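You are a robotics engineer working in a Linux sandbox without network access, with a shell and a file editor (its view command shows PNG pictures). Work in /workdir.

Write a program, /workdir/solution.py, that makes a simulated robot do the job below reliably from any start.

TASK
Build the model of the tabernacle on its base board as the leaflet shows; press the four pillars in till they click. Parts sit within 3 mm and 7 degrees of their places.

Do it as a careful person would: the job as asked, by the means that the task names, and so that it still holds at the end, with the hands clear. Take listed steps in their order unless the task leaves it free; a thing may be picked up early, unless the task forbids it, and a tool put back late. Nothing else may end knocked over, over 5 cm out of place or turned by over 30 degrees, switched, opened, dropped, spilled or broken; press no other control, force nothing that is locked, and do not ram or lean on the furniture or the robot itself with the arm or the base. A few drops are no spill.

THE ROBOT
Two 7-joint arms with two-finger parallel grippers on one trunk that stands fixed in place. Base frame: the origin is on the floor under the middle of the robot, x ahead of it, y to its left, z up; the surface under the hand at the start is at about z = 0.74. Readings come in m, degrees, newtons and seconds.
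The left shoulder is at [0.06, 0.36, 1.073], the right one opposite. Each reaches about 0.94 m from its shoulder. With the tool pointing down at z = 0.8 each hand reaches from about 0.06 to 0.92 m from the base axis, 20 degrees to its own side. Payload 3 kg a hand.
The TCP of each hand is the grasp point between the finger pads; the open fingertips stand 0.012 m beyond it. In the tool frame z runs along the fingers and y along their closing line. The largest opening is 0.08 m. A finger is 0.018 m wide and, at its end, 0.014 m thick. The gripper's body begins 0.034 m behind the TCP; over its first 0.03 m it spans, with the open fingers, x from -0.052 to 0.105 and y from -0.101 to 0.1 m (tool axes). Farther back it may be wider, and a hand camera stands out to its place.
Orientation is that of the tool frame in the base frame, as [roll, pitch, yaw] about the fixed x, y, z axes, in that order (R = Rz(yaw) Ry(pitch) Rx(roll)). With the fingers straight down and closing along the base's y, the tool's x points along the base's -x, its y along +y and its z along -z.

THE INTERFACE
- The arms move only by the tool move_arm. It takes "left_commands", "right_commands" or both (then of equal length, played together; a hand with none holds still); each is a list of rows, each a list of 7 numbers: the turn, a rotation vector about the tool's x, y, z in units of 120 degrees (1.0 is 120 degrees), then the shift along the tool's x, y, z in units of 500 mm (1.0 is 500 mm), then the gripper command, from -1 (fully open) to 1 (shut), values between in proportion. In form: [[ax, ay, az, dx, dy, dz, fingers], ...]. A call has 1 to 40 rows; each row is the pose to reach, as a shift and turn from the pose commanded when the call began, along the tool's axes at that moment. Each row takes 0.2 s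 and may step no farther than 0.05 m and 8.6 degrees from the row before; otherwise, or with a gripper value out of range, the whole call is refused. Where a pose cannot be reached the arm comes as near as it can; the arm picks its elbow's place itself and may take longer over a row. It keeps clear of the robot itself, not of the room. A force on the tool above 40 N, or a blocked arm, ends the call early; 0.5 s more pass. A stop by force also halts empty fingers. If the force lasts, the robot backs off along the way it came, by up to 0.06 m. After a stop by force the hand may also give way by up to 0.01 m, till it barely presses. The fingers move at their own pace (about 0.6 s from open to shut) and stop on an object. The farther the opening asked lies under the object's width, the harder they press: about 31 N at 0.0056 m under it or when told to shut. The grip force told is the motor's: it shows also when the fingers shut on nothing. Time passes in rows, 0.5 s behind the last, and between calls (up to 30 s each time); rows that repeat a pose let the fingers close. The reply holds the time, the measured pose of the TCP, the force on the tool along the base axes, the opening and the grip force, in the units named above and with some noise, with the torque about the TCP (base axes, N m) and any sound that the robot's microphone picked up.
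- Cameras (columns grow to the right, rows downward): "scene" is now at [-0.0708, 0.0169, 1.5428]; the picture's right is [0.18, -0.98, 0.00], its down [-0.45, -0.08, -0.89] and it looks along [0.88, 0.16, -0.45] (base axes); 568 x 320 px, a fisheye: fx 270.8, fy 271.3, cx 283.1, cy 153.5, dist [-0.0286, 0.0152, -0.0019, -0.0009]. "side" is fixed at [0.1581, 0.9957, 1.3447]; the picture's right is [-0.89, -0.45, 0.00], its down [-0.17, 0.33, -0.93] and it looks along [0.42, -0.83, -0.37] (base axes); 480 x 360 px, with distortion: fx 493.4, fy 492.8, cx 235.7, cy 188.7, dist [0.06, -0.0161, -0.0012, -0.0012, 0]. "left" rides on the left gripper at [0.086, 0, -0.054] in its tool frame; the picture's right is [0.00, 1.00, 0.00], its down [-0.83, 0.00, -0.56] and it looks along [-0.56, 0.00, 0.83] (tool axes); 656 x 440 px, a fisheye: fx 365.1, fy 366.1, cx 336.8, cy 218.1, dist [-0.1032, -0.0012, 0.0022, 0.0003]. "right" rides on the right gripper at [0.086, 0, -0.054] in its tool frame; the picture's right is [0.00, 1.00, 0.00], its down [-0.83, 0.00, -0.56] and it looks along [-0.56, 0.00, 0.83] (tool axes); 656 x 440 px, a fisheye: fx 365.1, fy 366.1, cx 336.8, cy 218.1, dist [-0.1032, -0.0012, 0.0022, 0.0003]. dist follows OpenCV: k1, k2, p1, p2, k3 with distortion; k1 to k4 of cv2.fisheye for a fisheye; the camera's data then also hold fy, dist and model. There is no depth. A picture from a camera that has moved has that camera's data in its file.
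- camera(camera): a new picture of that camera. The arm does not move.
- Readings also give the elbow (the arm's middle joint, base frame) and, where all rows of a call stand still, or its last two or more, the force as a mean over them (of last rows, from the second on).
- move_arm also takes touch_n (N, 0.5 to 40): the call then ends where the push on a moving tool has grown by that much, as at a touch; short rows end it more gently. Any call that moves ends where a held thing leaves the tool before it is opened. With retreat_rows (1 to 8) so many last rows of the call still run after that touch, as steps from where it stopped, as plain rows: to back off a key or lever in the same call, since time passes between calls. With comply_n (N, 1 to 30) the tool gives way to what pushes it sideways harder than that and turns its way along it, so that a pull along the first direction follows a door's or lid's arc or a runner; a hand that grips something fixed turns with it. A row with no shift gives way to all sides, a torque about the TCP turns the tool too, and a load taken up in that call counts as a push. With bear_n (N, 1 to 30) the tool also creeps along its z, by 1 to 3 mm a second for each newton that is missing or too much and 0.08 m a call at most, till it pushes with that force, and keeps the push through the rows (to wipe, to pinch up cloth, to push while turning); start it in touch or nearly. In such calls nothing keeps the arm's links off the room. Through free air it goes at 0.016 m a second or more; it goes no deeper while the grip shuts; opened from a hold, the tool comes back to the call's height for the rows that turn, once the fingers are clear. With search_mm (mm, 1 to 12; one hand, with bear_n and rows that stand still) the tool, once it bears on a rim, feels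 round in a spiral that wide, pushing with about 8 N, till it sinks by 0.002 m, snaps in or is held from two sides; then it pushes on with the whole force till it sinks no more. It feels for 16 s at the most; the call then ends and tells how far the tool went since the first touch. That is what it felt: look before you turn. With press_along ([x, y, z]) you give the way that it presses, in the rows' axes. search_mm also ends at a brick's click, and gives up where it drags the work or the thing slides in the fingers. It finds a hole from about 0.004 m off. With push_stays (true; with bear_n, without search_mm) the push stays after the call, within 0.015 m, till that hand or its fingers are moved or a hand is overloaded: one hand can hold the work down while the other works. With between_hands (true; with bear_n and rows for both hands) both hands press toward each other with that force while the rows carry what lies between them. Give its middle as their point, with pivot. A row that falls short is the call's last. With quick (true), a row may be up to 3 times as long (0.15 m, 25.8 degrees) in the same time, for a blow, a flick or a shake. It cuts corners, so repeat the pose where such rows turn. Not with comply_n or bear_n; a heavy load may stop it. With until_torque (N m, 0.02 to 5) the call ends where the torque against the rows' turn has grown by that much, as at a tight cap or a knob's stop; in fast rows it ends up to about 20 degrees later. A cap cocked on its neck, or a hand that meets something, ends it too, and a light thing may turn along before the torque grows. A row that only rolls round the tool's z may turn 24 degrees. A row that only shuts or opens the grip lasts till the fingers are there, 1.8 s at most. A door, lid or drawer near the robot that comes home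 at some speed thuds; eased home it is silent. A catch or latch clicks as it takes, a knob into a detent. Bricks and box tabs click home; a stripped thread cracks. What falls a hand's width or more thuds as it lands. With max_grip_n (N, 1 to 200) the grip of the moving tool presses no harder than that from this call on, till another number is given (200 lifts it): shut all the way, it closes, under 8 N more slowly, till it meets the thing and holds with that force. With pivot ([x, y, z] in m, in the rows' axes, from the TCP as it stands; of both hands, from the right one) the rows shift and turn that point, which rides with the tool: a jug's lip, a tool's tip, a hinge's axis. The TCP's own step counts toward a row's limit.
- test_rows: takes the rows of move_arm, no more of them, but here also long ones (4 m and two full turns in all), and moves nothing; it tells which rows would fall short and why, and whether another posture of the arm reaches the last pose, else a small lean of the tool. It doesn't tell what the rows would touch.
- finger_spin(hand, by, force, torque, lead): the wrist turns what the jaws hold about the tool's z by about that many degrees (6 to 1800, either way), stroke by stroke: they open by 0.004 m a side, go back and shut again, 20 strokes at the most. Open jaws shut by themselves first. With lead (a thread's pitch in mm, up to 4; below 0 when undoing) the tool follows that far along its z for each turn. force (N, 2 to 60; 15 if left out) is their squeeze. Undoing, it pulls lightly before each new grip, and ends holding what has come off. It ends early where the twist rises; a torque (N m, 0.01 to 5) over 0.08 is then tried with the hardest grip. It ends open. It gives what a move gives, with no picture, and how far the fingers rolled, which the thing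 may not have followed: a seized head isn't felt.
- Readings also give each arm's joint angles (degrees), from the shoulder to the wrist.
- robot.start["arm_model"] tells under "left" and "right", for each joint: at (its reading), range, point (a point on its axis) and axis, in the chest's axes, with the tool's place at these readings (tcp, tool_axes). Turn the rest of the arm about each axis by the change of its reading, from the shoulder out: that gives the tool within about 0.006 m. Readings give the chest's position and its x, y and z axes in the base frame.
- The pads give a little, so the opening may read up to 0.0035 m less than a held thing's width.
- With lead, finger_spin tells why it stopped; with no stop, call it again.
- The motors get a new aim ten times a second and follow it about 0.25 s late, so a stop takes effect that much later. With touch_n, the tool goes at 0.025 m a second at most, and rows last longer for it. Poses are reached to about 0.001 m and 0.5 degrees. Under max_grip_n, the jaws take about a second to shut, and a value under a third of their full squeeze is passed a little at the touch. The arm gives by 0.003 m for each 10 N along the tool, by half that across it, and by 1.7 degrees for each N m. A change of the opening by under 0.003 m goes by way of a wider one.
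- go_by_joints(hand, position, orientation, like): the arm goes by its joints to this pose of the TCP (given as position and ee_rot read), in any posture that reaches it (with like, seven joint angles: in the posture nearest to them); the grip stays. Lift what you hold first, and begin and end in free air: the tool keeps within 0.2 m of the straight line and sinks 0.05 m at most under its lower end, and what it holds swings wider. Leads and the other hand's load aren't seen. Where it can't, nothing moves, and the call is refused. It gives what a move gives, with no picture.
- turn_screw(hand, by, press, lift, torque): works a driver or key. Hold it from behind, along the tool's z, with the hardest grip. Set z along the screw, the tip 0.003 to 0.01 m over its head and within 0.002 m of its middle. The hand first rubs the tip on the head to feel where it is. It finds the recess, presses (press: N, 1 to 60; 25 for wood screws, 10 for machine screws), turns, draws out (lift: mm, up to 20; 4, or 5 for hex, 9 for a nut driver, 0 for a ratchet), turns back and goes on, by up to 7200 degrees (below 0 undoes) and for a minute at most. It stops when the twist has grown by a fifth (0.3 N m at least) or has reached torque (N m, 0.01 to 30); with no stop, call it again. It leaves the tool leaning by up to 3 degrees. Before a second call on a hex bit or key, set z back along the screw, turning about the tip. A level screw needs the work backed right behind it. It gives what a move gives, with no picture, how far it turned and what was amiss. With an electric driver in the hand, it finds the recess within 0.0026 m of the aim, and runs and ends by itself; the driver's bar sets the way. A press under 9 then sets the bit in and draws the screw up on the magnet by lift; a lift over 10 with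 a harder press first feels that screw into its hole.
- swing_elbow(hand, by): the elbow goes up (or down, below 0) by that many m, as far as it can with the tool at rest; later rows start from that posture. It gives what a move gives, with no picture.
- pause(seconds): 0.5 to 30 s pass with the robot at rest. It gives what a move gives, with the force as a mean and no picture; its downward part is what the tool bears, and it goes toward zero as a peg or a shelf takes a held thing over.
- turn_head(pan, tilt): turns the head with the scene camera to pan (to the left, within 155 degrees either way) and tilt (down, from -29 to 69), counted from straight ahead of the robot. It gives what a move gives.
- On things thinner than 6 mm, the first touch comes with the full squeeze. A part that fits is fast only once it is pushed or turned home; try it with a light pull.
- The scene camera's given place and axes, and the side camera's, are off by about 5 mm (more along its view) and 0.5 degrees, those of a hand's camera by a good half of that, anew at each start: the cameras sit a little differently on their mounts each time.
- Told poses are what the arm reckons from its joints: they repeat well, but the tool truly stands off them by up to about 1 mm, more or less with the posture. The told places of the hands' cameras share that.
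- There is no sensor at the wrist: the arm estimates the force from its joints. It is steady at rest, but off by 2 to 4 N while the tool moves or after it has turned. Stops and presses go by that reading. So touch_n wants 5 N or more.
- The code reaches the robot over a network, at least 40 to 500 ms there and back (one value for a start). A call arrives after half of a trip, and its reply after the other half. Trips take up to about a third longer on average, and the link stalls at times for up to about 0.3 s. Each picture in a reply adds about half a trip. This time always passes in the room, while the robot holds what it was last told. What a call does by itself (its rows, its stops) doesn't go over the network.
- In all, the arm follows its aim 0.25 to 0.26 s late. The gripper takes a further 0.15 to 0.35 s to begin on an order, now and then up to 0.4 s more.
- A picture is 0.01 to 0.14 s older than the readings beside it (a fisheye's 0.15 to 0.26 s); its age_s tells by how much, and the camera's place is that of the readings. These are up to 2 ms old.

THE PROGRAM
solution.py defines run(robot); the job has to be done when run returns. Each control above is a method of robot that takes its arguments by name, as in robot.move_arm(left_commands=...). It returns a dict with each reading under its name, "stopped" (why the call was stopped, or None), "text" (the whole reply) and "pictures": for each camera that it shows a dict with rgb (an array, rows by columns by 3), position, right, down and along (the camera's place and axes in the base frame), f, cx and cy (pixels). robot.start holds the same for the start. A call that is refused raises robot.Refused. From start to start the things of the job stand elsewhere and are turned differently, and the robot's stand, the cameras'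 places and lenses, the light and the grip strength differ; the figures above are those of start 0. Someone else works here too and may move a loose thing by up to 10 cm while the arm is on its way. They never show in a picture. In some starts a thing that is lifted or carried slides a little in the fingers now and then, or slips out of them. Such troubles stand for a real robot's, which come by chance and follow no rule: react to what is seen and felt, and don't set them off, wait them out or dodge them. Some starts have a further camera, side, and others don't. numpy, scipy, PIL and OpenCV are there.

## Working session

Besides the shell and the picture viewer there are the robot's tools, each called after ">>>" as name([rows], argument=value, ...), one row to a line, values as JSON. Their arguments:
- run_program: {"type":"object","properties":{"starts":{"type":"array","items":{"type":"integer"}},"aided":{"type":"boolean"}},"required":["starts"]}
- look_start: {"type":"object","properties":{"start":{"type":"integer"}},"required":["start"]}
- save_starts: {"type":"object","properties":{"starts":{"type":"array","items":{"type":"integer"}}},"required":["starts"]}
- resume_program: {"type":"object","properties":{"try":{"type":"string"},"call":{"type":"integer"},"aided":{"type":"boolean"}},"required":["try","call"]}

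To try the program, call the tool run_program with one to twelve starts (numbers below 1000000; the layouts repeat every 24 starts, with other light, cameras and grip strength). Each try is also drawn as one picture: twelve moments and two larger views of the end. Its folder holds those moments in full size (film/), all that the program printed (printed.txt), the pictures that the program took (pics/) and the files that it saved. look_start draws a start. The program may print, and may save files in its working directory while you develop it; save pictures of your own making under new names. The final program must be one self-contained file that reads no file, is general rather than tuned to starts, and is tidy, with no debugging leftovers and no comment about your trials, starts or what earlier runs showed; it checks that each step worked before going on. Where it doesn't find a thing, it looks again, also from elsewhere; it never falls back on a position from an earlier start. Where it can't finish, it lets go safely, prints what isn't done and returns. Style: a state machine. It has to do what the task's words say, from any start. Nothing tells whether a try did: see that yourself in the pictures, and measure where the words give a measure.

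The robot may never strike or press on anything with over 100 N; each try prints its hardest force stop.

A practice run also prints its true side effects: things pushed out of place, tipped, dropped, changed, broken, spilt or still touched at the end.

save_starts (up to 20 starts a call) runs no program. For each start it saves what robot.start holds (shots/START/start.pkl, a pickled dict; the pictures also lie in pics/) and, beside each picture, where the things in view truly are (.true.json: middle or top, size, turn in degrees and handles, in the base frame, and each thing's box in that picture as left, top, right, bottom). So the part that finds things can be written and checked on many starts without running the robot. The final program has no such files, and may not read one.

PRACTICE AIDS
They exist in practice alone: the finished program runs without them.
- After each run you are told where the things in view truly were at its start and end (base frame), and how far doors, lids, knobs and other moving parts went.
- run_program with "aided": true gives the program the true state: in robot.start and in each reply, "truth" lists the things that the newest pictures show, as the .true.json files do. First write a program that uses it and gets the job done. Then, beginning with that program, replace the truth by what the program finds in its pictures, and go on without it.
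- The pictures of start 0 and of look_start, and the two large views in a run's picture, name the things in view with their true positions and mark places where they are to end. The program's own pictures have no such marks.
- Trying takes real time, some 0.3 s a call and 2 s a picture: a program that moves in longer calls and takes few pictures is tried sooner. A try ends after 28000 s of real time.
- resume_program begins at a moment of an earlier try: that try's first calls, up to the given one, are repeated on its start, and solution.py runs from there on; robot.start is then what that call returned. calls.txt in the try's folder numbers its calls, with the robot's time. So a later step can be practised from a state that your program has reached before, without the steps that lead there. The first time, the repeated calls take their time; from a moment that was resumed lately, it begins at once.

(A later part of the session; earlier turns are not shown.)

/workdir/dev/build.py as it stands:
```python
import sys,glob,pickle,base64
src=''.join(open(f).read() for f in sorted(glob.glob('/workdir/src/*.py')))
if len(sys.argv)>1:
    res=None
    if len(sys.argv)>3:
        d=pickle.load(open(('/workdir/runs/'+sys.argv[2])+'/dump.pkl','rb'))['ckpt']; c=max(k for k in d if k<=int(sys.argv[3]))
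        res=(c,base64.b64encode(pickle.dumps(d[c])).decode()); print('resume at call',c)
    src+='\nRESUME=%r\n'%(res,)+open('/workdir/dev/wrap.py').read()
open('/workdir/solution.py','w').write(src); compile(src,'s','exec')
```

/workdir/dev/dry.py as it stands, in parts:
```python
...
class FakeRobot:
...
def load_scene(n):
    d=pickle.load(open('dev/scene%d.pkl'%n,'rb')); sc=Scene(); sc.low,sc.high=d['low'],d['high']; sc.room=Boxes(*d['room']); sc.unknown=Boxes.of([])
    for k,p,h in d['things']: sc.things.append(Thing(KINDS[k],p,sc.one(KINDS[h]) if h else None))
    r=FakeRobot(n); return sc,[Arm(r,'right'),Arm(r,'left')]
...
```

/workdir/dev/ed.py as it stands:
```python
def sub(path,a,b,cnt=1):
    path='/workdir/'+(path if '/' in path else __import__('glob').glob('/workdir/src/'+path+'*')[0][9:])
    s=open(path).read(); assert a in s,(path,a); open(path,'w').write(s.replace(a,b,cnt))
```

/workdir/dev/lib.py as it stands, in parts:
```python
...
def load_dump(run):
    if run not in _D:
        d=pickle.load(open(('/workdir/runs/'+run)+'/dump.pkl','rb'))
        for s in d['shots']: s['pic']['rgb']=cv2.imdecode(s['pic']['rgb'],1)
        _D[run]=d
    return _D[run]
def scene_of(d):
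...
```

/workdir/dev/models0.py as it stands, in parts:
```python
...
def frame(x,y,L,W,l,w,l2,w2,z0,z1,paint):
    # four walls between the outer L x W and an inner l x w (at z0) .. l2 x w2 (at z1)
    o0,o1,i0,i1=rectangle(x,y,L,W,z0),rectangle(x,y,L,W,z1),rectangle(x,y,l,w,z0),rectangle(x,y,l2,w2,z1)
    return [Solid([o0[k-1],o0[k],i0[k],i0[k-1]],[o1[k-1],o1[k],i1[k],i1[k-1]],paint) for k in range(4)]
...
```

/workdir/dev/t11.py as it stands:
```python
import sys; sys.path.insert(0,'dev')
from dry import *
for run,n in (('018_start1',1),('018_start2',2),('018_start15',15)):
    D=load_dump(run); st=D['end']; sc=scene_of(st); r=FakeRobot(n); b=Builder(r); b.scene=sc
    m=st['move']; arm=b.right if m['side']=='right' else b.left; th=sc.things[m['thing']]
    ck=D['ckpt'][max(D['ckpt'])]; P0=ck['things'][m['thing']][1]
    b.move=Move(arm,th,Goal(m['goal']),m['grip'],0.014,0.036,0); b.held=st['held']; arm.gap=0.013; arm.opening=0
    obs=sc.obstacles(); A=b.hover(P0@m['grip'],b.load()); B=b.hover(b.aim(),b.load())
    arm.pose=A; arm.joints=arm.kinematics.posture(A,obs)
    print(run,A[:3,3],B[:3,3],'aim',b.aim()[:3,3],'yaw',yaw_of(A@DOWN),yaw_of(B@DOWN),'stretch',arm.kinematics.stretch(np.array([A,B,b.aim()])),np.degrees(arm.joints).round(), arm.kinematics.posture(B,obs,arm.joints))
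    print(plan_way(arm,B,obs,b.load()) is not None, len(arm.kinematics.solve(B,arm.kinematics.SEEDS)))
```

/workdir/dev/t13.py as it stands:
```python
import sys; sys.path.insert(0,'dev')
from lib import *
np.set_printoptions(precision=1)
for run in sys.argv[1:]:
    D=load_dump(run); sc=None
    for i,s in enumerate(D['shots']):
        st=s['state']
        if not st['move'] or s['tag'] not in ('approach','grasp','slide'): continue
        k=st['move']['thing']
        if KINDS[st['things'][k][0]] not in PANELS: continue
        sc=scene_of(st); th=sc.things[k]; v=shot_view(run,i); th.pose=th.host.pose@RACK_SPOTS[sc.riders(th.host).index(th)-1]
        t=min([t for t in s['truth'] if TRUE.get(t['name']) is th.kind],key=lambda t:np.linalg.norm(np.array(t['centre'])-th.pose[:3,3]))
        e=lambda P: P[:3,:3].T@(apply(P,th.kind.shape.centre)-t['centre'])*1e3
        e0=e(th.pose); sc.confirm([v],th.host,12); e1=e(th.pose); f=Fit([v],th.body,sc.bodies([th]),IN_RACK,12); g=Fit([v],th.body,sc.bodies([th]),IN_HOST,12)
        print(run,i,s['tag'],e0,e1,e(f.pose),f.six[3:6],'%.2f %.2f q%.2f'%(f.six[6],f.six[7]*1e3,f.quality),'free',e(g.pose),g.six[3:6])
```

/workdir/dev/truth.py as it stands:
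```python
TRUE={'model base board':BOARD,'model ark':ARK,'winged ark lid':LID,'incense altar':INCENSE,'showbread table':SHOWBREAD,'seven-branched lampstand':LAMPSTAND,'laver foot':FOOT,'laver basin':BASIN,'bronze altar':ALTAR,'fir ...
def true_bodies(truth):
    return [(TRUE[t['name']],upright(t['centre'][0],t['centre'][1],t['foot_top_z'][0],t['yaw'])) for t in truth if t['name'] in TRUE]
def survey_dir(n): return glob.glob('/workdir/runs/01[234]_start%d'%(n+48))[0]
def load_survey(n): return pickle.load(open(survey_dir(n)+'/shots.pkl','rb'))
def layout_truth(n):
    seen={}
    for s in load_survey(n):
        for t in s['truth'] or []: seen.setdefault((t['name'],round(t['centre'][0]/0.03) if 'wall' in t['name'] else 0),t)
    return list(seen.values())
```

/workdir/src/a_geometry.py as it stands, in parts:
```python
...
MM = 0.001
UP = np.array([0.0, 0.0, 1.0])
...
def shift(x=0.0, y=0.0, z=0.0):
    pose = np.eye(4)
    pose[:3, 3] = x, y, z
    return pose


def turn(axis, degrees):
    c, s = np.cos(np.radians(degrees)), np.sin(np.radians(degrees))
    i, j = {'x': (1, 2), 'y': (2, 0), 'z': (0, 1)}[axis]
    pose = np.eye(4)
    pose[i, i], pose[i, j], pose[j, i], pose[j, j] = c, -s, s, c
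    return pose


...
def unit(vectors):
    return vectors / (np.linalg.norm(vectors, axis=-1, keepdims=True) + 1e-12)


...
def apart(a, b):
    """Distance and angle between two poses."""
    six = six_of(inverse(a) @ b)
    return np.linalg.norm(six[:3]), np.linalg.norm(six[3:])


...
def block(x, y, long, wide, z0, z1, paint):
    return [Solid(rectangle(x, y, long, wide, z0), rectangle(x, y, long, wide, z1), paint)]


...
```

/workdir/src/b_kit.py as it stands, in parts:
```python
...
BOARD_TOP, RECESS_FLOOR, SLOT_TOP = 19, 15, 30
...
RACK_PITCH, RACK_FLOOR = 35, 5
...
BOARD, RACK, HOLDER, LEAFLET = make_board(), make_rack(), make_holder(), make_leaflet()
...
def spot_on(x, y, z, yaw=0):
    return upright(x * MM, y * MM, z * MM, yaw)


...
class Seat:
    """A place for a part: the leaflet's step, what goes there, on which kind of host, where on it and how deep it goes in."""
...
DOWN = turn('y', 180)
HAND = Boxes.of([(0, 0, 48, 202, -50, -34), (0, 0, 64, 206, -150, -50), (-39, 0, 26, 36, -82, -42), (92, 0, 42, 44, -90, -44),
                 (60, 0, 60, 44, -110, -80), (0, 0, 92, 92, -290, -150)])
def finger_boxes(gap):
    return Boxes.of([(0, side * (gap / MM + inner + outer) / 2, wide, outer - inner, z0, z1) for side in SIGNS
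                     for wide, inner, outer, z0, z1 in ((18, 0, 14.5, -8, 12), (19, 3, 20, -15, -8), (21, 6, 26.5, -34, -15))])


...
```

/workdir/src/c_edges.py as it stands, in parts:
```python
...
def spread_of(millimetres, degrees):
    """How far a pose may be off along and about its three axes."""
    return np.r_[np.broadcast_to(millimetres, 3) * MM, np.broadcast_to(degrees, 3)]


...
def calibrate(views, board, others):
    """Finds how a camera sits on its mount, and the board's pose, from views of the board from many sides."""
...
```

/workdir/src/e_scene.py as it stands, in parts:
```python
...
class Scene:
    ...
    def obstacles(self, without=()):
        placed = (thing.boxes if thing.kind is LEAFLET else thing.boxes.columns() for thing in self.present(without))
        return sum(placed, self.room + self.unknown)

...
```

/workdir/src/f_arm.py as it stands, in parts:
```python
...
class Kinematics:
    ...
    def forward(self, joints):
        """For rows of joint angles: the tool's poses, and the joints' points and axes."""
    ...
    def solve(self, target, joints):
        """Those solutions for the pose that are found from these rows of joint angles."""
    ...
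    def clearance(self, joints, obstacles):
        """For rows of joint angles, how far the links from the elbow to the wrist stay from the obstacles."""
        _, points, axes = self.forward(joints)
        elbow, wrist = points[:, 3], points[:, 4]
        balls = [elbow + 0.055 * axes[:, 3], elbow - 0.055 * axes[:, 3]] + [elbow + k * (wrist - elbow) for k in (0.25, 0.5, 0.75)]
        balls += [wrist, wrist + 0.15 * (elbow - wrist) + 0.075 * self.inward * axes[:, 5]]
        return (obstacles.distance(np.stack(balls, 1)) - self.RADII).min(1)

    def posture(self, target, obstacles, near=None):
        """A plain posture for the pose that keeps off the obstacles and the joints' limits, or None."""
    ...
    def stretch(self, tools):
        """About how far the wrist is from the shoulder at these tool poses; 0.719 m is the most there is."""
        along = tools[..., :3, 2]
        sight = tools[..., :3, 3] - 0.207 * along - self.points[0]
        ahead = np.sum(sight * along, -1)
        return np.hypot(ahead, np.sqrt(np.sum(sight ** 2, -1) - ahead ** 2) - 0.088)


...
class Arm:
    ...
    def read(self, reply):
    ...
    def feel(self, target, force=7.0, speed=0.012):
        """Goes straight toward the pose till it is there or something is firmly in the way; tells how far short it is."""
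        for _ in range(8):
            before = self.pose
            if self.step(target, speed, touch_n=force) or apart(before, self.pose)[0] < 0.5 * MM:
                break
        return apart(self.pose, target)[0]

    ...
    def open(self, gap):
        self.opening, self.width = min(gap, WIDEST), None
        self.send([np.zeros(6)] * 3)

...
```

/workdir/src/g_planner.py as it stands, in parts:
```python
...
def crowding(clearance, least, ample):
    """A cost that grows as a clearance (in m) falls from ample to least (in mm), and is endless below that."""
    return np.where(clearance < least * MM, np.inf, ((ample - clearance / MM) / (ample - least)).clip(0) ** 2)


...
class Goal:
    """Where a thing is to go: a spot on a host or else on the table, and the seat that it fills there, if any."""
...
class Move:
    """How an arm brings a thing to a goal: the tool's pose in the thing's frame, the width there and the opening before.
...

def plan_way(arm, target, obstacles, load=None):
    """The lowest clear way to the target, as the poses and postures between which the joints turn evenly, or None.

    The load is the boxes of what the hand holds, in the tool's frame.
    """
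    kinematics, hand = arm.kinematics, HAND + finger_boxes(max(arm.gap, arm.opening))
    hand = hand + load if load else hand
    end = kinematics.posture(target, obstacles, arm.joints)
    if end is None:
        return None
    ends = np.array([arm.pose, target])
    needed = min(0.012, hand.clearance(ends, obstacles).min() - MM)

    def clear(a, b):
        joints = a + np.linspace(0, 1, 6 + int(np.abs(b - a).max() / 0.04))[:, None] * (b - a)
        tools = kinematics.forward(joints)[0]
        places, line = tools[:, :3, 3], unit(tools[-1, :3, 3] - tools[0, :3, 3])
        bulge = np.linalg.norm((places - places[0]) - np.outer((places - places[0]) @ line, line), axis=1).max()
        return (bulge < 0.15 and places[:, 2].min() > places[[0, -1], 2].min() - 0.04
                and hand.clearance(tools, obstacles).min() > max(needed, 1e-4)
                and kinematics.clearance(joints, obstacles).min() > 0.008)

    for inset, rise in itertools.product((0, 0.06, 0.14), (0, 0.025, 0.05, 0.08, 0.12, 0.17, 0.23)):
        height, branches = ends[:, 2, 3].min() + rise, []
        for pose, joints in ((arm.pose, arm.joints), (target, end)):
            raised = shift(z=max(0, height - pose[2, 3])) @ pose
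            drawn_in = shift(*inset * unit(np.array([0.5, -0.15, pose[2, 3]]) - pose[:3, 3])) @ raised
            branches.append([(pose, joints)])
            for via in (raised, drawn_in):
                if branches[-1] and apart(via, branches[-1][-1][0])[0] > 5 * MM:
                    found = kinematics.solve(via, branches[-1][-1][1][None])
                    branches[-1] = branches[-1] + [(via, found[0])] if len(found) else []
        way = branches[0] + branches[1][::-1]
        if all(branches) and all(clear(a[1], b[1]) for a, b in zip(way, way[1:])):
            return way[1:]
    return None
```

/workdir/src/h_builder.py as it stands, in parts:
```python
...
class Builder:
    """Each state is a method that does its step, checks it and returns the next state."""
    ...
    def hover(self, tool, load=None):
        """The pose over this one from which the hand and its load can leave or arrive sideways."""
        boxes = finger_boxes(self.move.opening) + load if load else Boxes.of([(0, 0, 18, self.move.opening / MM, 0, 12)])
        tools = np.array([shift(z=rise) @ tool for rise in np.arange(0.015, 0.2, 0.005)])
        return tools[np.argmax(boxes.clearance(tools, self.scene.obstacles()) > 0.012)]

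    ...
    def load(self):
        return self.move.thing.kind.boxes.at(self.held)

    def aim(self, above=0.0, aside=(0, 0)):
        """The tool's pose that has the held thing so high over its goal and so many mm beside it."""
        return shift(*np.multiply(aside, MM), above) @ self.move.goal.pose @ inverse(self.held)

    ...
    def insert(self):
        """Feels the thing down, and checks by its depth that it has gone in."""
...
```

View /workdir/v/m.png

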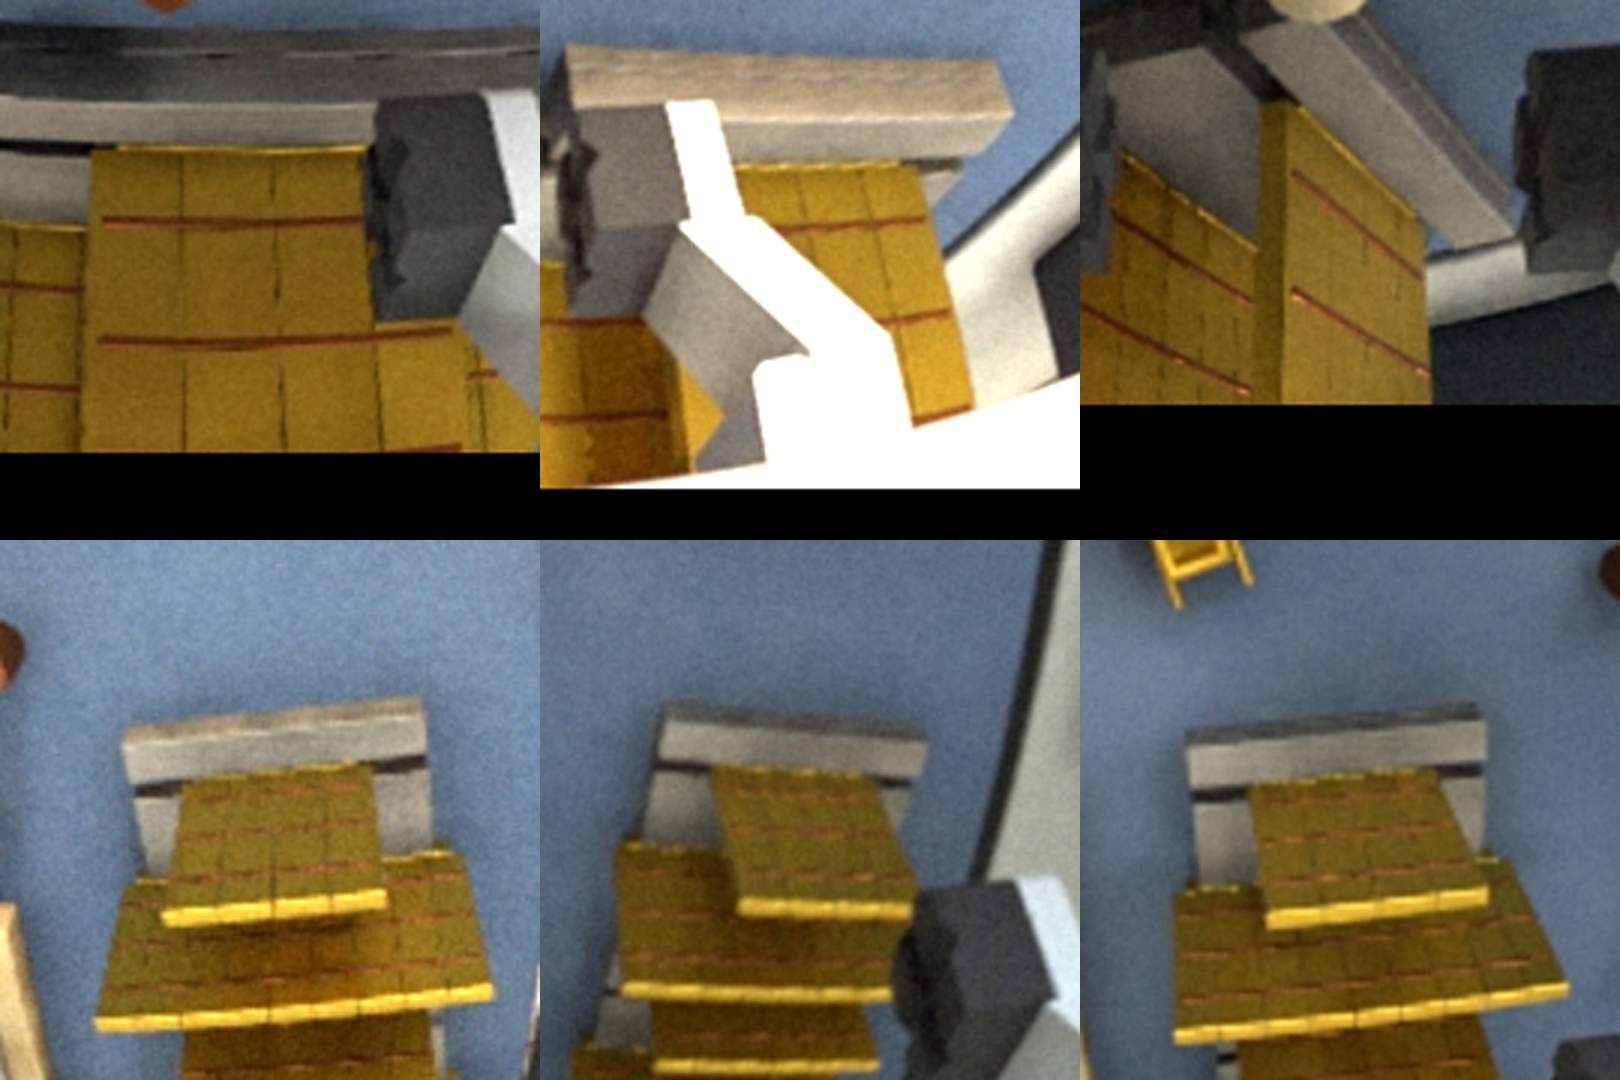

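```bash
cd /workdir && export OMP_NUM_THREADS=1 OPENBLAS_NUM_THREADS=1 && cat > dev/p3.py <<'E'
import sys; sys.path.insert(0,'dev')
from ed import sub
sub('b','''        solids += block((a + b) / 2, 0, b - a, 90, RACK_FLOOR, 13, 'grey')
''','''        solids += block((a + b) / 2, 0, b - a, 90, RACK_FLOOR, 13, 'grey')
    for x, gap in gaps:
        solids += block(x, 0, gap, 89.9, RACK_FLOOR, 12.9, 'hole')
''')
sub('b','block(0, 0, length - 8, 4.5, 0, 10','block(0, 0, length - 8, 5, 0, 10')
sub('b','block(0, 0, length, 4.5, 10, 76','block(0, 0, length, 4.6, 10, 75.6')
sub('b','''Seat(5, kind, BOARD, spot_on(u, v, BOARD_TOP, yaw), 11)''','''Seat(5, kind, BOARD, spot_on(u, v, 20, yaw), 10)''')
sub('e','IN_RACK = spread_of((3, 0.7, 0.2), (3, 0.1, 0.7))','IN_RACK = spread_of((1.5, 0.7, 0.5), (3, 0.1, 0.7))')
sub('c','def calibrate(views, board, others):','def calibrate(views, board, doubt, others):')
sub('c','''"""Finds how a camera sits on its mount, and the board's pose, from views of the board from many sides."""''','''"""Finds how a camera sits on its mount, and the board's pose within the doubt, from views of it from many sides."""''')
sub('c','spread = np.r_[spread_of((8, 8, 3), (0.1, 0.1, 2)), spread_of(3, 0.5)','spread = np.r_[doubt, spread_of(3, 0.5)')
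sub('h','''        for arm, aside, angles in (
                (self.left, 0.1, ((85, 150, 0), (50, 60, 0), (35, 0, 0), (56, 0, -25), (56, -80, 0))),
                (self.right, -0.02, ((85, 150, 0), (56, 80, 0), (35, 0, 0), (56, 0, 25), (56, 0, -25), (75, 0, 0), (56, -80, 0)))):''','''        for arm, aside, doubt, angles in (
                (self.right, -0.02, spread_of((8, 8, 2), (0.1, 0.1, 2)),
                 ((85, 150, 0), (56, 80, 0), (35, 0, 0), (56, 0, 25), (56, 0, -25), (75, 0, 0), (56, -80, 0))),
                (self.left, 0.1, spread_of((1, 1, 0.3), (0.1, 0.1, 0.2)),
                 ((85, 150, 0), (50, 60, 0), (35, 0, 0), (56, 0, -25), (75, 0, 0), (56, -80, 0)))):''')
sub('h','calibrate(views, board.body, [self.scene.table])','calibrate(views, board.body, doubt, [self.scene.table])')
sub('f','''    def solve(self, target, joints):
        """Those solutions for the pose that are found from these rows of joint angles."""
''','''    def solve(self, target, joints, any_roll=False):
        """Those solutions for the pose that are found from these rows of joint angles.

        With any_roll, the last joint stops at its limit where the pose asks for more.
        """
        limits = np.r_[self.limits[:6], [(-np.inf, np.inf)]] if any_roll else self.limits
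''')
sub('f','''np.abs(steps).max(1, keepdims=True) / 0.4), *self.limits.T)
        return joints[reached]''','''np.abs(steps).max(1, keepdims=True) / 0.4), *limits.T)
        return np.clip(joints[reached], *self.limits.T)''')
sub('f','''

class Dropped(''','''
    def roll(self, tools):
        """About how far the last joint is from the middle of its range at these tool poses, in degrees."""
        along = tools[..., :3, 2]
        across = np.cross(UP, tools[..., :3, 3] - 0.207 * along - self.points[0])
        angle = np.arctan2(np.sum(across * tools[..., :3, 0], -1), np.sum(across * tools[..., :3, 1], -1))
        return (np.degrees(-self.inward * angle - self.limits[6].mean()) + 180) % 360 - 180


class Dropped(''')
sub('g','''    return 2 * crowding(0.719 - arm.kinematics.stretch(tools), 6, 50) + np.where(slant > 80, np.inf, (slant / 30) ** 2)''','''    wound = (np.abs(arm.kinematics.roll(tools)) - 135).clip(0)
    return (2 * crowding(0.719 - arm.kinematics.stretch(tools), 6, 50) + np.where(slant > 80, np.inf, (slant / 30) ** 2)
            + (wound / 25) ** 2)''')
sub('g','''    costs += 0.15 * (3 - np.einsum('nij,gnij->gn', picks[:, :3, :3], places[..., :3, :3])) / 4
''','''    costs += [0.3 * ((arm.kinematics.roll(picks) - arm.kinematics.roll(places)) / 180) ** 2 for arm in arms]
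''')
sub('g','''                    found = kinematics.solve(via, branches[-1][-1][1][None])
                    branches[-1] = branches[-1] + [(via, found[0])] if len(found) else []''','''                    found = kinematics.solve(via, branches[-1][-1][1][None], any_roll=True)
                    branches[-1] = branches[-1] + [(kinematics.forward(found)[0][0], found[0])] if len(found) else []''')
sub('h','''        for force in (12, 18, 26):
            if arm.sounds & {'snap', 'click'}:
                break
            arm.feel(shift(z=-10 * MM) @ arm.pose, force)''','''        home = shift(z=-10 * MM) @ arm.pose
        for force in (12, 18, 26):
            if arm.sounds & {'snap', 'click'}:
                break
            arm.feel(home, force)''')
E
python3 dev/p3.py; python3 dev/t13.py 018_start4 018_start12; python3 dev/t11.py; cat > dev/t15.py <<'E'
import sys; sys.path.insert(0,'dev')
from dry import *
sc,arms=load_scene(4)
for a in arms:
    print(np.degrees(a.kinematics.limits).round().tolist())
    for yaw in (0,60,-100,150):
        T=shift(0.7,-0.2*a.kinematics.inward,0.85)@turn('z',yaw)@turn('y',15)@DOWN; j=a.kinematics.posture(T,sc.obstacles())
        print(a.side,yaw,a.kinematics.roll(T),j is not None and np.degrees(j[6]-a.kinematics.limits[6].mean()))
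E
python3 dev/t15.py
```

```text
018_start4 93 approach [-1.1  1.   1. ] [-1.6  1.7  0.9] [-2.   1.5  0.5] [ 0.2 -0.   0.5] -0.04 -0.01 q0.79 free [-1.7  1.6  0.8] [ 0.2 -0.5  0.6]
018_start4 94 grasp [-1.6  1.4  0.9] [-1.9  1.5  1. ] [-2.2  1.3  0.9] [-0.3 -0.  -0.1] 0.13 0.10 q0.74 free [-2.4  1.2  1. ] [-0.5 -0.7 -0.3]
018_start4 95 slide [-1.9  0.8  0.8] [-1.8  1.3  0.9] [-2.3  0.8  0.5] [-0.2 -0.   0.1] -0.00 0.03 q0.86 free [-2.3  0.8  0.5] [-0.2 -0.4  0.1]
018_start4 96 approach [-1.6  1.1  0.5] [ 0.3 -0.5  0.6] [-0.1 -0.6  0.2] [ 0.  -0.   0.4] -0.06 -0.01 q0.88 free [-0.  -0.7  0.2] [-0.  -0.2  0.4]
018_start4 97 grasp [ 0.3 -0.5  0.4] [ 0.5 -0.   0.5] [ 0.1 -0.3  0.6] [0.  0.  0.1] 0.17 0.10 q0.81 free [-0.3 -0.3  0.5] [ 0.  -1.3  0.2]
018_start12 89 approach [-0.3 -1.5 -0.6] [ 0.5 -1.3  0.8] [ 0.3 -1.3  0.5] [-0.1 -0.   0.1] 0.12 0.09 q0.86 free [ 0.4 -1.4  0.6] [-0.1 -0.2  0.1]
018_start12 90 grasp [ 0.7 -1.2 -0.1] [ 0.5 -1.3  1. ] [-0.2 -1.3  0.6] [-0.2  0.   0.1] 0.12 0.08 q0.82 free [-0.2 -1.3  0.6] [-0.2  0.   0. ]
018_start12 91 slide [0.5 0.2 0.8] [ 0.9 -1.5  1.3] [ 0.3 -1.3  0.9] [0.1 0.  0.4] -0.04 -0.01 q0.84 free [ 0.2 -1.3  1. ] [0.1 0.  0.5]
018_start12 92 approach [ 0.9 -1.5  1.1] [ 0.8 -1.6  1.6] [ 1.1 -1.7  1.2] [-0.2 -0.  -0. ] 0.01 0.03 q0.86 free [ 1.  -1.7  1.2] [-0.2 -0.7 -0. ]
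018_start12 93 grasp [ 0.8 -1.5  1.3] [ 1.4 -1.2  1.6] [ 2.7 -1.8  1.1] [-0.2  0.   0.8] 0.07 0.02 q0.64 free [ 2.6 -1.9  1.3] [-0.2  0.4  1. ]
018_start1 [ 0.581 -0.349  0.843] [ 0.799 -0.077  0.855] aim [ 0.799 -0.077  0.83 ] yaw -134.95520734900862 -150.06820611757834 stretch [0.41  0.671 0.672] [ 22.  18. -19. 136.  35.  22. 108.] [ 0.358  0.952  0.005  1.208  0.032  0.814 -3.323]
True 18
018_start2 [ 0.674 -0.44   0.843] [ 0.75  -0.117  0.855] aim [ 0.75  -0.117  0.83 ] yaw -101.23752918815593 -118.57991119575915 stretch [0.532 0.644 0.645] [ -8.  30.   1. 112.  -1.  38.  94.] [ 0.935  1.065 -0.879  1.347  0.846  1.12   2.017]
True 2
018_start15 [ 0.725 -0.418  0.843] [ 0.713 -0.226  0.854] aim [ 0.713 -0.226  0.829] yaw -135.89597104433 -134.84732453570112 stretch [0.581 0.578 0.579] [ 35.  50. -47.  97.  45.  54. 106.] [-0.11   0.663  0.35   1.739 -0.297  0.789 -3.547]
False 6
[[-161.0, 161.0], [-96.0, 96.0], [-161.0, 161.0], [9.0, 171.0], [-161.0, 161.0], [-30.0, 176.0], [-206.0, 116.0]]
right 0 32.4474696445881 56.92977411407739
right 60 86.82208934955423 1.8011150337208417
right -100 -65.27671182979523 150.3159327075542
right 150 178.5352092586001 -86.6440482429884
[[-161.0, 161.0], [-96.0, 96.0], [-161.0, 161.0], [9.0, 171.0], [-161.0, 161.0], [-30.0, 176.0], [-206.0, 116.0]]
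left 0 32.43226765419416 56.95158169656515
left 60 -24.020210310649873 113.59934743519716
left -100 126.05291611899685 -35.113174498178175
left 150 -118.2127288122599 -152.11861340142036
```

```bash
cd /workdir && export OMP_NUM_THREADS=1 OPENBLAS_NUM_THREADS=1 && sed -i 's/np.degrees(-self.inward \* angle/np.degrees(self.inward * angle/' src/f_arm.py && python3 dev/t15.py | grep -v '\[\[' && cat > dev/t16.py <<'E'
import sys; sys.path.insert(0,'dev')
from dry import *
import lib
src=open('src/g_planner.py').read(); src=src[src.index('def plan_way'):]
src=src.replace("        return (bulge <","        print('   bulge %.2f dip %.3f hand %.3f arm %.3f'%(bulge,places[:, 2].min()-places[[0, -1], 2].min(),hand.clearance(tools, obstacles).min(),kinematics.clearance(joints, obstacles).min()))\n        return (bulge <").replace("        way = branches","        print(inset,rise,[len(b) for b in branches],needed)\n        way = branches")
exec(src)
for run,n in (('018_start15',15),):
    D=load_dump(run); st=D['end']; sc=scene_of(st); r=FakeRobot(n); b=Builder(r); b.scene=sc
    m=st['move']; arm=b.right if m['side']=='right' else b.left; th=sc.things[m['thing']]
    ck=D['ckpt'][max(D['ckpt'])]; P0=ck['things'][m['thing']][1]
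    b.move=Move(arm,th,Goal(m['goal']),m['grip'],0.014,0.036,0); b.held=st['held']; arm.gap=0.013; arm.opening=0
    obs=sc.obstacles(); A=b.hover(P0@m['grip'],b.load()); B=b.hover(b.aim(),b.load())
    arm.pose=A; arm.joints=arm.kinematics.posture(A,obs); print(sc.low)
    plan_way(arm,B,obs,b.load())
E
python3 dev/t16.py | tail -42
```

```text
right 0 57.5525303554119 56.92977411407739
right 60 3.177910650445739 1.8011150337208417
right -100 155.2767118297952 150.3159327075542
right 150 -88.53520925860012 -86.6440482429884
left 0 57.56773234580584 56.95158169656515
left 60 114.02021031064987 113.59934743519716
left -100 -36.052916118996876 -35.113174498178175
left 150 -151.7872711877401 -152.11861340142036
   bulge 0.00 dip 0.000 hand 0.013 arm 0.155
   bulge 0.00 dip 0.000 hand 0.030 arm 0.155
   bulge 0.08 dip -0.074 hand 0.030 arm 0.085
0.06 0.12 [3, 3] 0.011713473362852694
   bulge 0.00 dip 0.000 hand 0.013 arm 0.153
   bulge 0.00 dip 0.000 hand 0.030 arm 0.153
   bulge 0.08 dip -0.075 hand 0.030 arm 0.086
0.06 0.17 [3, 3] 0.011713473362852694
   bulge 0.01 dip 0.000 hand 0.013 arm 0.151
   bulge 0.00 dip 0.000 hand 0.030 arm 0.151
   bulge 0.07 dip -0.074 hand 0.030 arm 0.087
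0.06 0.23 [3, 3] 0.011713473362852694
   bulge 0.02 dip 0.000 hand 0.013 arm 0.148
   bulge 0.00 dip 0.000 hand 0.030 arm 0.148
   bulge 0.07 dip -0.071 hand 0.030 arm 0.089
0.14 0 [2, 2] 0.011713473362852694
   bulge 0.01 dip 0.000 hand 0.013 arm 0.159
   bulge 0.07 dip -0.060 hand -0.029 arm 0.095
0.14 0.025 [3, 3] 0.011713473362852694
   bulge 0.00 dip 0.000 hand 0.013 arm 0.157
   bulge 0.01 dip 0.000 hand 0.030 arm 0.157
   bulge 0.07 dip -0.067 hand -0.010 arm 0.095
0.14 0.05 [3, 3] 0.011713473362852694
   bulge 0.00 dip 0.000 hand 0.013 arm 0.156
   bulge 0.01 dip 0.000 hand 0.030 arm 0.156
   bulge 0.07 dip -0.068 hand 0.013 arm 0.096
0.14 0.08 [3, 3] 0.011713473362852694
   bulge 0.00 dip 0.000 hand 0.013 arm 0.155
   bulge 0.01 dip 0.000 hand 0.030 arm 0.155
   bulge 0.07 dip -0.069 hand 0.030 arm 0.097
0.14 0.12 [3, 3] 0.011713473362852694
   bulge 0.00 dip 0.000 hand 0.013 arm 0.153
   bulge 0.01 dip 0.000 hand 0.030 arm 0.153
   bulge 0.07 dip -0.067 hand 0.030 arm 0.099
0.14 0.17 [3, 3] 0.011713473362852694
   bulge 0.01 dip 0.000 hand 0.013 arm 0.151
   bulge 0.01 dip 0.000 hand 0.030 arm 0.151
   bulge 0.06 dip -0.062 hand 0.030 arm 0.103
0.14 0.23 [3, 3] 0.011713473362852694
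   bulge 0.02 dip 0.000 hand 0.013 arm 0.148
   bulge 0.02 dip 0.000 hand 0.030 arm 0.148
   bulge 0.05 dip -0.051 hand 0.030 arm 0.102
```

```bash
cd /workdir && export OMP_NUM_THREADS=1 OPENBLAS_NUM_THREADS=1 && cat > dev/p4.py <<'E'
s=open('/workdir/src/g_planner.py').read()
s=s[:s.index('def plan_way')]+'''def plan_way(arm, target, obstacles, load=None):
    """The lowest clear way to the target, as the poses and postures between which the joints turn evenly, or None.

    The load is the boxes of what the hand holds, in the tool's frame.
    """
    kinematics, hand = arm.kinematics, HAND + finger_boxes(max(arm.gap, arm.opening))
    hand = hand + load if load else hand
    end = kinematics.posture(target, obstacles, arm.joints)
    if end is None:
        return None
    ends = np.array([arm.pose, target])
    needed = max(1e-4, min(0.012, hand.clearance(ends, obstacles).min() - MM))

    def stop_near(pose, joints):
        found = kinematics.solve(pose, joints[None], any_roll=True)
        return (kinematics.forward(found)[0][0], found[0]) if len(found) else None

    def connect(a, b, splits=2):
        """The stops after a that lead to b; a stretch that strays from the straight line is split."""
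        joints = a[1] + np.linspace(0, 1, 7 + 2 * int(np.abs(b[1] - a[1]).max() / 0.08))[:, None] * (b[1] - a[1])
        tools = kinematics.forward(joints)[0]
        strays = tools[:, :3, 3] - np.linspace(tools[0, :3, 3], tools[-1, :3, 3], len(tools))
        if np.linalg.norm(strays, axis=1).max() > 0.05 or np.abs(strays[:, 2]).max() > 0.02:
            half = len(tools) // 2
            middle = splits and stop_near(shift(*-strays[half]) @ tools[half], joints[half])
            first = middle and connect(a, middle, splits - 1)
            second = first and connect(middle, b, splits - 1)
            return first + second if second else None
        clear = hand.clearance(tools, obstacles).min() > needed and kinematics.clearance(joints, obstacles).min() > 0.008
        return [b] if clear else None

    for rise, inset in sorted(itertools.product((0, 0.025, 0.05, 0.08, 0.12, 0.17, 0.23), (0, 0.06, 0.14)), key=sum):
        height, branches = ends[:, 2, 3].min() + rise, [[(arm.pose, arm.joints)], [(target, end)]]
        for branch in branches:
            pose = branch[0][0]
            raised = shift(z=max(0, height - pose[2, 3])) @ pose
            for via in (raised, shift(*inset * unit(np.array([0.5, -0.15, pose[2, 3]]) - pose[:3, 3])) @ raised):
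                if branch[-1] and apart(via, branch[-1][0])[0] > 5 * MM:
                    branch.append(stop_near(via, branch[-1][1]))
        stops, way = branches[0] + branches[1][::-1], []
        for a, b in zip(stops, stops[1:]):
            stretch = a and b and connect(a, b)
            if not stretch:
                break
            way += stretch
        else:
            return way
    return None
'''
open('/workdir/src/g_planner.py','w').write(s)
E
python3 dev/p4.py; python3 dev/t11.py | grep -v 018; python3 dev/dry.py "range(24)"
```

```text
True 18
True 2
True 6
 0 r0/0 (ark r0/6) [RACK -123,2] (foot l35/9) r0/1 r0/3 r0/0 r0/2 r0/0 r0/4 r0/0 (lid r25/5) l0/1 [BOARD -42,-0] r5/0 r0/0 r0/0 r0/0 l5/1 r0/1 l0/1 l0/1 l0/1 l20/4 l0/0 [RACK 123,-2] 63s
 1 r0/0 r0/1 r0/0 r0/0 r10/2 r0/0 r0/1 r10/1 [HOLDER 21,-36] r5/1 r10/0 r0/0 r0/0 r0/0 [RACK -90,12] r10/4 r0/2 l5/1 l0/1 l15/4 [RACK -114,15] r10/2 r0/0 [RACK 204,-28] 29s
 2 r0/0 r5/1 r5/0 r5/0 r10/1 r10/0 r10/3 r10/1 r10/1 [BOARD -24,0] r10/0 r5/0 r0/0 r0/0 [RACK -37,-4] r15/4 r5/1 r5/1 l10/2 [RACK -114,-14] r0/1 r5/3 r0/0 [RACK 151,18] 3s
 3 r0/1 r0/1 r10/1 r15/1 l25/4 r0/0 r0/3 [HOLDER -39,-14] r5/0 r20/2 [BOARD -42,0] r15/1 r5/0 r0/0 r0/0 [RACK -52,-0] l20/4 r20/3 l0/0 l0/0 l5/1 NO:red l10/0 [RACK 52,0] 33s
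 4 r0/0 r10/2 r5/1 r0/0 r15/2 (lamp r0/7) r0/0 r0/1 r10/2 r5/0 [BOARD -42,-0] r5/0 r0/0 r0/0 r0/0 [RACK -28,2] r5/1 r0/1 l0/1 l0/1 l5/1 [RACK -115,7] r5/2 r5/0 [RACK 143,-8] 4s
 5 r0/0 [RACK 180,-9] r5/2 r0/0 r5/0 r0/0 r20/1 [HOLDER 37,19] (grate r25/5) r0/1 r10/4 r30/6 [BOARD -42,0] r5/0 r0/0 r0/0 r0/0 [RACK -167,8] r0/1 r0/1 r0/1 l0/1 r5/1 [RACK -115,6] r0/2 r0/0 [RACK 102,-5] 80s
 6 r0/0 r0/1 r0/0 r0/0 r10/1 r0/0 r0/1 NO:basin [HOLDER -36,21] (lid r15/8) l0/1 [BOARD -42,0] r5/0 r0/0 r0/0 r0/0 [RACK -68,-8] l5/1 r0/1 l0/1 l0/1 l0/1 l20/3 l0/0 [RACK 68,8] 48s
 7 (altar r5/7) r0/0 [RACK 119,12] r0/1 r0/0 r0/0 r0/0 r0/0 r10/2 [HOLDER -27,32] r10/1 (lid r0/8) r0/0 [BOARD -42,-0] r5/0 r0/0 r0/0 r0/0 [RACK -182,-19] r0/1 r0/1 r0/1 l0/1 r5/2 [RACK -114,-12] r0/2 r0/0 [RACK 177,18] 115s
 8 [HOLDER 25,34] r10/2 r0/1 r0/1 r0/0 r5/0 (lamp r0/7) r0/0 r0/1 r0/0 (lid r25/10) r0/1 r10/0 r0/0 r0/0 r0/0 r10/4 r0/2 l5/1 l0/1 l15/4 [RACK -126,9] r5/2 r0/0 [RACK 126,-9] 60s
 9 (altar r5/7) r0/0 r0/1 r0/0 r0/0 r5/0 r0/0 r10/4 r0/0 r0/1 [BOARD -42,-0] r5/0 r0/0 r0/0 r0/0 [RACK -120,-0] r5/1 r0/1 r0/1 l0/1 l5/1 [RACK -115,-0] r5/2 r0/0 [RACK 235,1] 6s
10 r5/2 r0/1 (show r20/7) r0/0 r5/0 r0/0 r0/0 (grate r10/5) r0/1 r20/5 r0/0 [BOARD -42,0] r5/0 r0/0 r0/0 r0/0 [RACK -97,16] r0/1 r0/1 l0/1 l0/1 l5/1 [RACK -114,19] r10/2 r0/0 [RACK 211,-35] 7s
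11 r0/0 r0/1 r0/0 r0/0 r5/0 r0/0 r0/1 (basin r15/11) r0/0 (lid r0/7) l0/0 [BOARD -42,0] r5/0 r0/0 r0/0 r0/0 [RACK -50,-0] l5/1 r5/1 l0/1 l0/1 l0/1 l20/3 l0/0 [RACK 50,0] 19s
12 r15/1 r5/2 r0/0 r0/0 r0/3 r10/0 r10/2 r0/0 r0/1 [BOARD -42,0] r5/0 r0/0 r0/0 r0/0 [RACK -72,-8] l5/1 r0/1 l0/1 l0/1 l0/1 l20/5 l0/0 [RACK 72,8] 3s
13 r0/0 r0/1 [HOLDER -31,28] r10/2 r0/0 r10/0 r10/0 (grate r20/5) r0/1 r0/0 r5/0 [BOARD -42,0] r5/0 r0/0 r0/0 r0/0 [RACK -69,-11] r5/1 r0/1 l0/1 l0/1 l5/1 l25/5 l5/0 [RACK 69,11] 18s
14 (altar r11/10) r0/0 r0/1 r0/0 r0/0 r5/0 (lamp r5/7) r0/0 r0/1 r0/0 r5/2 [BOARD -42,-0] r5/0 r0/0 r5/0 r0/0 [RACK -110,8] r5/1 r0/1 l0/1 l0/1 l5/1 [RACK -115,8] r10/2 r5/0 [RACK 225,-17] 26s
15 r0/0 r5/1 r0/0 r0/0 r10/1 r0/0 r0/1 r0/0 r0/1 [BOARD -42,-0] r5/0 r0/0 r0/0 r0/0 [RACK -25,1] r5/1 r0/1 r0/1 l0/1 l5/2 [RACK -115,6] r0/2 r0/0 [RACK 140,-7] 3s
16 r20/1 (foot l5/5) r0/1 r0/0 r0/0 (ark r5/3) r0/0 r0/0 r0/1 NO:basin r5/1 [BOARD -42,0] r5/0 r0/0 r0/0 r0/0 r0/1 r0/1 r0/1 l0/1 l5/2 [RACK -106,1] r0/2 r0/0 [RACK 106,-1] 17s
17 r0/0 r0/1 r20/6 r0/0 r0/0 (lamp r0/8) r0/0 r0/1 r0/0 r5/0 [BOARD -42,-0] r5/0 r0/0 r0/0 r0/0 [RACK -117,-6] r0/1 r0/1 l0/1 l0/1 l5/1 l25/5 l0/0 [RACK 117,6] 16s
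Still running in the background as job /tmp/bash_jobs.1000/21319b86bf50 (pid 4799).
```

```bash
cd /workdir && sleep 100; cat /tmp/bash_jobs.1000/21319b86bf50/stdout | tail -6; python3 dev/build.py dev 018_start4 564
```

```text
13 r0/0 r0/1 [HOLDER -31,28] r10/2 r0/0 r10/0 r10/0 (grate r20/5) r0/1 r0/0 r5/0 [BOARD -42,0] r5/0 r0/0 r0/0 r0/0 [RACK -69,-11] r5/1 r0/1 l0/1 l0/1 l5/1 l25/5 l5/0 [RACK 69,11] 18s
14 (altar r11/10) r0/0 r0/1 r0/0 r0/0 r5/0 (lamp r5/7) r0/0 r0/1 r0/0 r5/2 [BOARD -42,-0] r5/0 r0/0 r5/0 r0/0 [RACK -110,8] r5/1 r0/1 l0/1 l0/1 l5/1 [RACK -115,8] r10/2 r5/0 [RACK 225,-17] 26s
15 r0/0 r5/1 r0/0 r0/0 r10/1 r0/0 r0/1 r0/0 r0/1 [BOARD -42,-0] r5/0 r0/0 r0/0 r0/0 [RACK -25,1] r5/1 r0/1 r0/1 l0/1 l5/2 [RACK -115,6] r0/2 r0/0 [RACK 140,-7] 3s
16 r20/1 (foot l5/5) r0/1 r0/0 r0/0 (ark r5/3) r0/0 r0/0 r0/1 NO:basin r5/1 [BOARD -42,0] r5/0 r0/0 r0/0 r0/0 r0/1 r0/1 r0/1 l0/1 l5/2 [RACK -106,1] r0/2 r0/0 [RACK 106,-1] 17s
17 r0/0 r0/1 r20/6 r0/0 r0/0 (lamp r0/8) r0/0 r0/1 r0/0 r5/0 [BOARD -42,-0] r5/0 r0/0 r0/0 r0/0 [RACK -117,-6] r0/1 r0/1 l0/1 l0/1 l5/1 l25/5 l0/0 [RACK 117,6] 16s
18 r5/2 [RACK 180,8] r10/3 r0/0 r0/0 r5/0 r25/2 r0/2 r5/0 [HOLDER 42,4] (lid r5/7) r5/0 [BOARD -42,-0] r5/0 r0/0 r0/0 r0/0 [RACK -165,-8] r5/1 r0/1 l0/1 l0/1 l5/1 l25/5 l5/0 75s
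resume at call 564
```

>>> resume_program(try="018_start4", call=564, aided=true)

```text
start 4: the program ran to its end; ended at 1872 s after 785 calls; force stops 0; side effects: none; picture: runs/019_start4/film.png
truly, at the start (base frame, m): model base board middle [0.756, -0.157, 0.755], turned -87.0 degrees; model ark middle [0.623, -0.259, 0.752], turned 168.0 degrees; winged ark lid middle [0.603, -0.118, 0.753], turned 15.0 degrees; incense altar middle [0.611, -0.163, 0.757], turned 75.0 degrees; showbread table middle [0.628, -0.008, 0.756], turned 56.0 degrees; seven-branched lampstand middle [0.705, -0.427, 0.764], turned -96.0 degrees; laver foot middle [0.545, 0.126, 0.753], turned 84.0 degrees; laver basin middle [0.842, -0.535, 0.749], turned -110.0 degrees; bronze altar middle [0.804, -0.385, 0.757], turned -13.0 degrees; fire grate middle [0.79, -0.523, 0.754], turned -98.0 degrees; end wall panel middle [0.677, 0.138, 0.783], turned -93.0 degrees; short wall panel middle [0.607, 0.142, 0.783], turned -93.0 degrees; short wall panel middle [0.712, 0.136, 0.783], turned -93.0 degrees; long wall panel middle [0.642, 0.14, 0.783], turned -93.0 degrees; long wall panel middle [0.747, 0.134, 0.783], turned -93.0 degrees; purple veil panel middle [0.782, 0.132, 0.78], turned -93.0 degrees
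truly, at the end (base frame, m): model base board middle [0.756, -0.157, 0.755], turned -87.0 degrees; model ark middle [0.75, -0.03, 0.767], turned 93.0 degrees; winged ark lid middle [0.75, -0.03, 0.786], turned 93.0 degrees; incense altar middle [0.753, -0.105, 0.772], turned 93.0 degrees; showbread table middle [0.776, -0.159, 0.771], turned -87.0 degrees; seven-branched lampstand middle [0.736, -0.162, 0.779], turned -87.0 degrees; laver foot middle [0.761, -0.253, 0.768], turned 40.0 degrees; laver basin middle [0.761, -0.253, 0.784], turned -134.0 degrees; bronze altar middle [0.763, -0.305, 0.772], turned 3.0 degrees; fire grate middle [0.764, -0.305, 0.792], turned -87.0 degrees; end wall panel middle [0.747, 0.007, 0.798], turned -177.0 degrees; short wall panel middle [0.796, -0.029, 0.798], turned -87.0 degrees; short wall panel middle [0.704, -0.033, 0.798], turned -88.0 degrees; long wall panel middle [0.801, -0.142, 0.798], turned -87.0 degrees; long wall panel middle [0.709, -0.146, 0.798], turned -88.0 degrees; purple veil panel middle [0.636, 0.14, 0.781], turned -94.0 degrees
[890] the purple veil is not where it was
[909] the purple veil is not where it was
[928] the purple veil is not where it was
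[947] the purple veil is not where it was
[966] the purple veil is not where it was
[985] the purple veil is not where it was
[1004] the purple veil is not where it was
[1023] the purple veil is not where it was
[1042] the purple veil is not where it was
[1061] the purple veil is not where it was
[1080] the purple veil is not where it was
[1099] the purple veil is not where it was
[1118] the purple veil is not where it was
[1137] the purple veil is not where it was
[1156] the purple veil is not where it was
[1175] the purple veil is not where it was
[1194] the purple veil is not where it was
[1213] the purple veil is not where it was
[1232] the purple veil is not where it was
[1251] the purple veil is not where it was
[1270] the purple veil is not where it was
[1289] the purple veil is not where it was
[1308] the purple veil is not where it was
[1327] the purple veil is not where it was
[1346] the purple veil is not where it was
not done: purple veil
calls 1349 sim 1872 s real 751 s open seats 1
```

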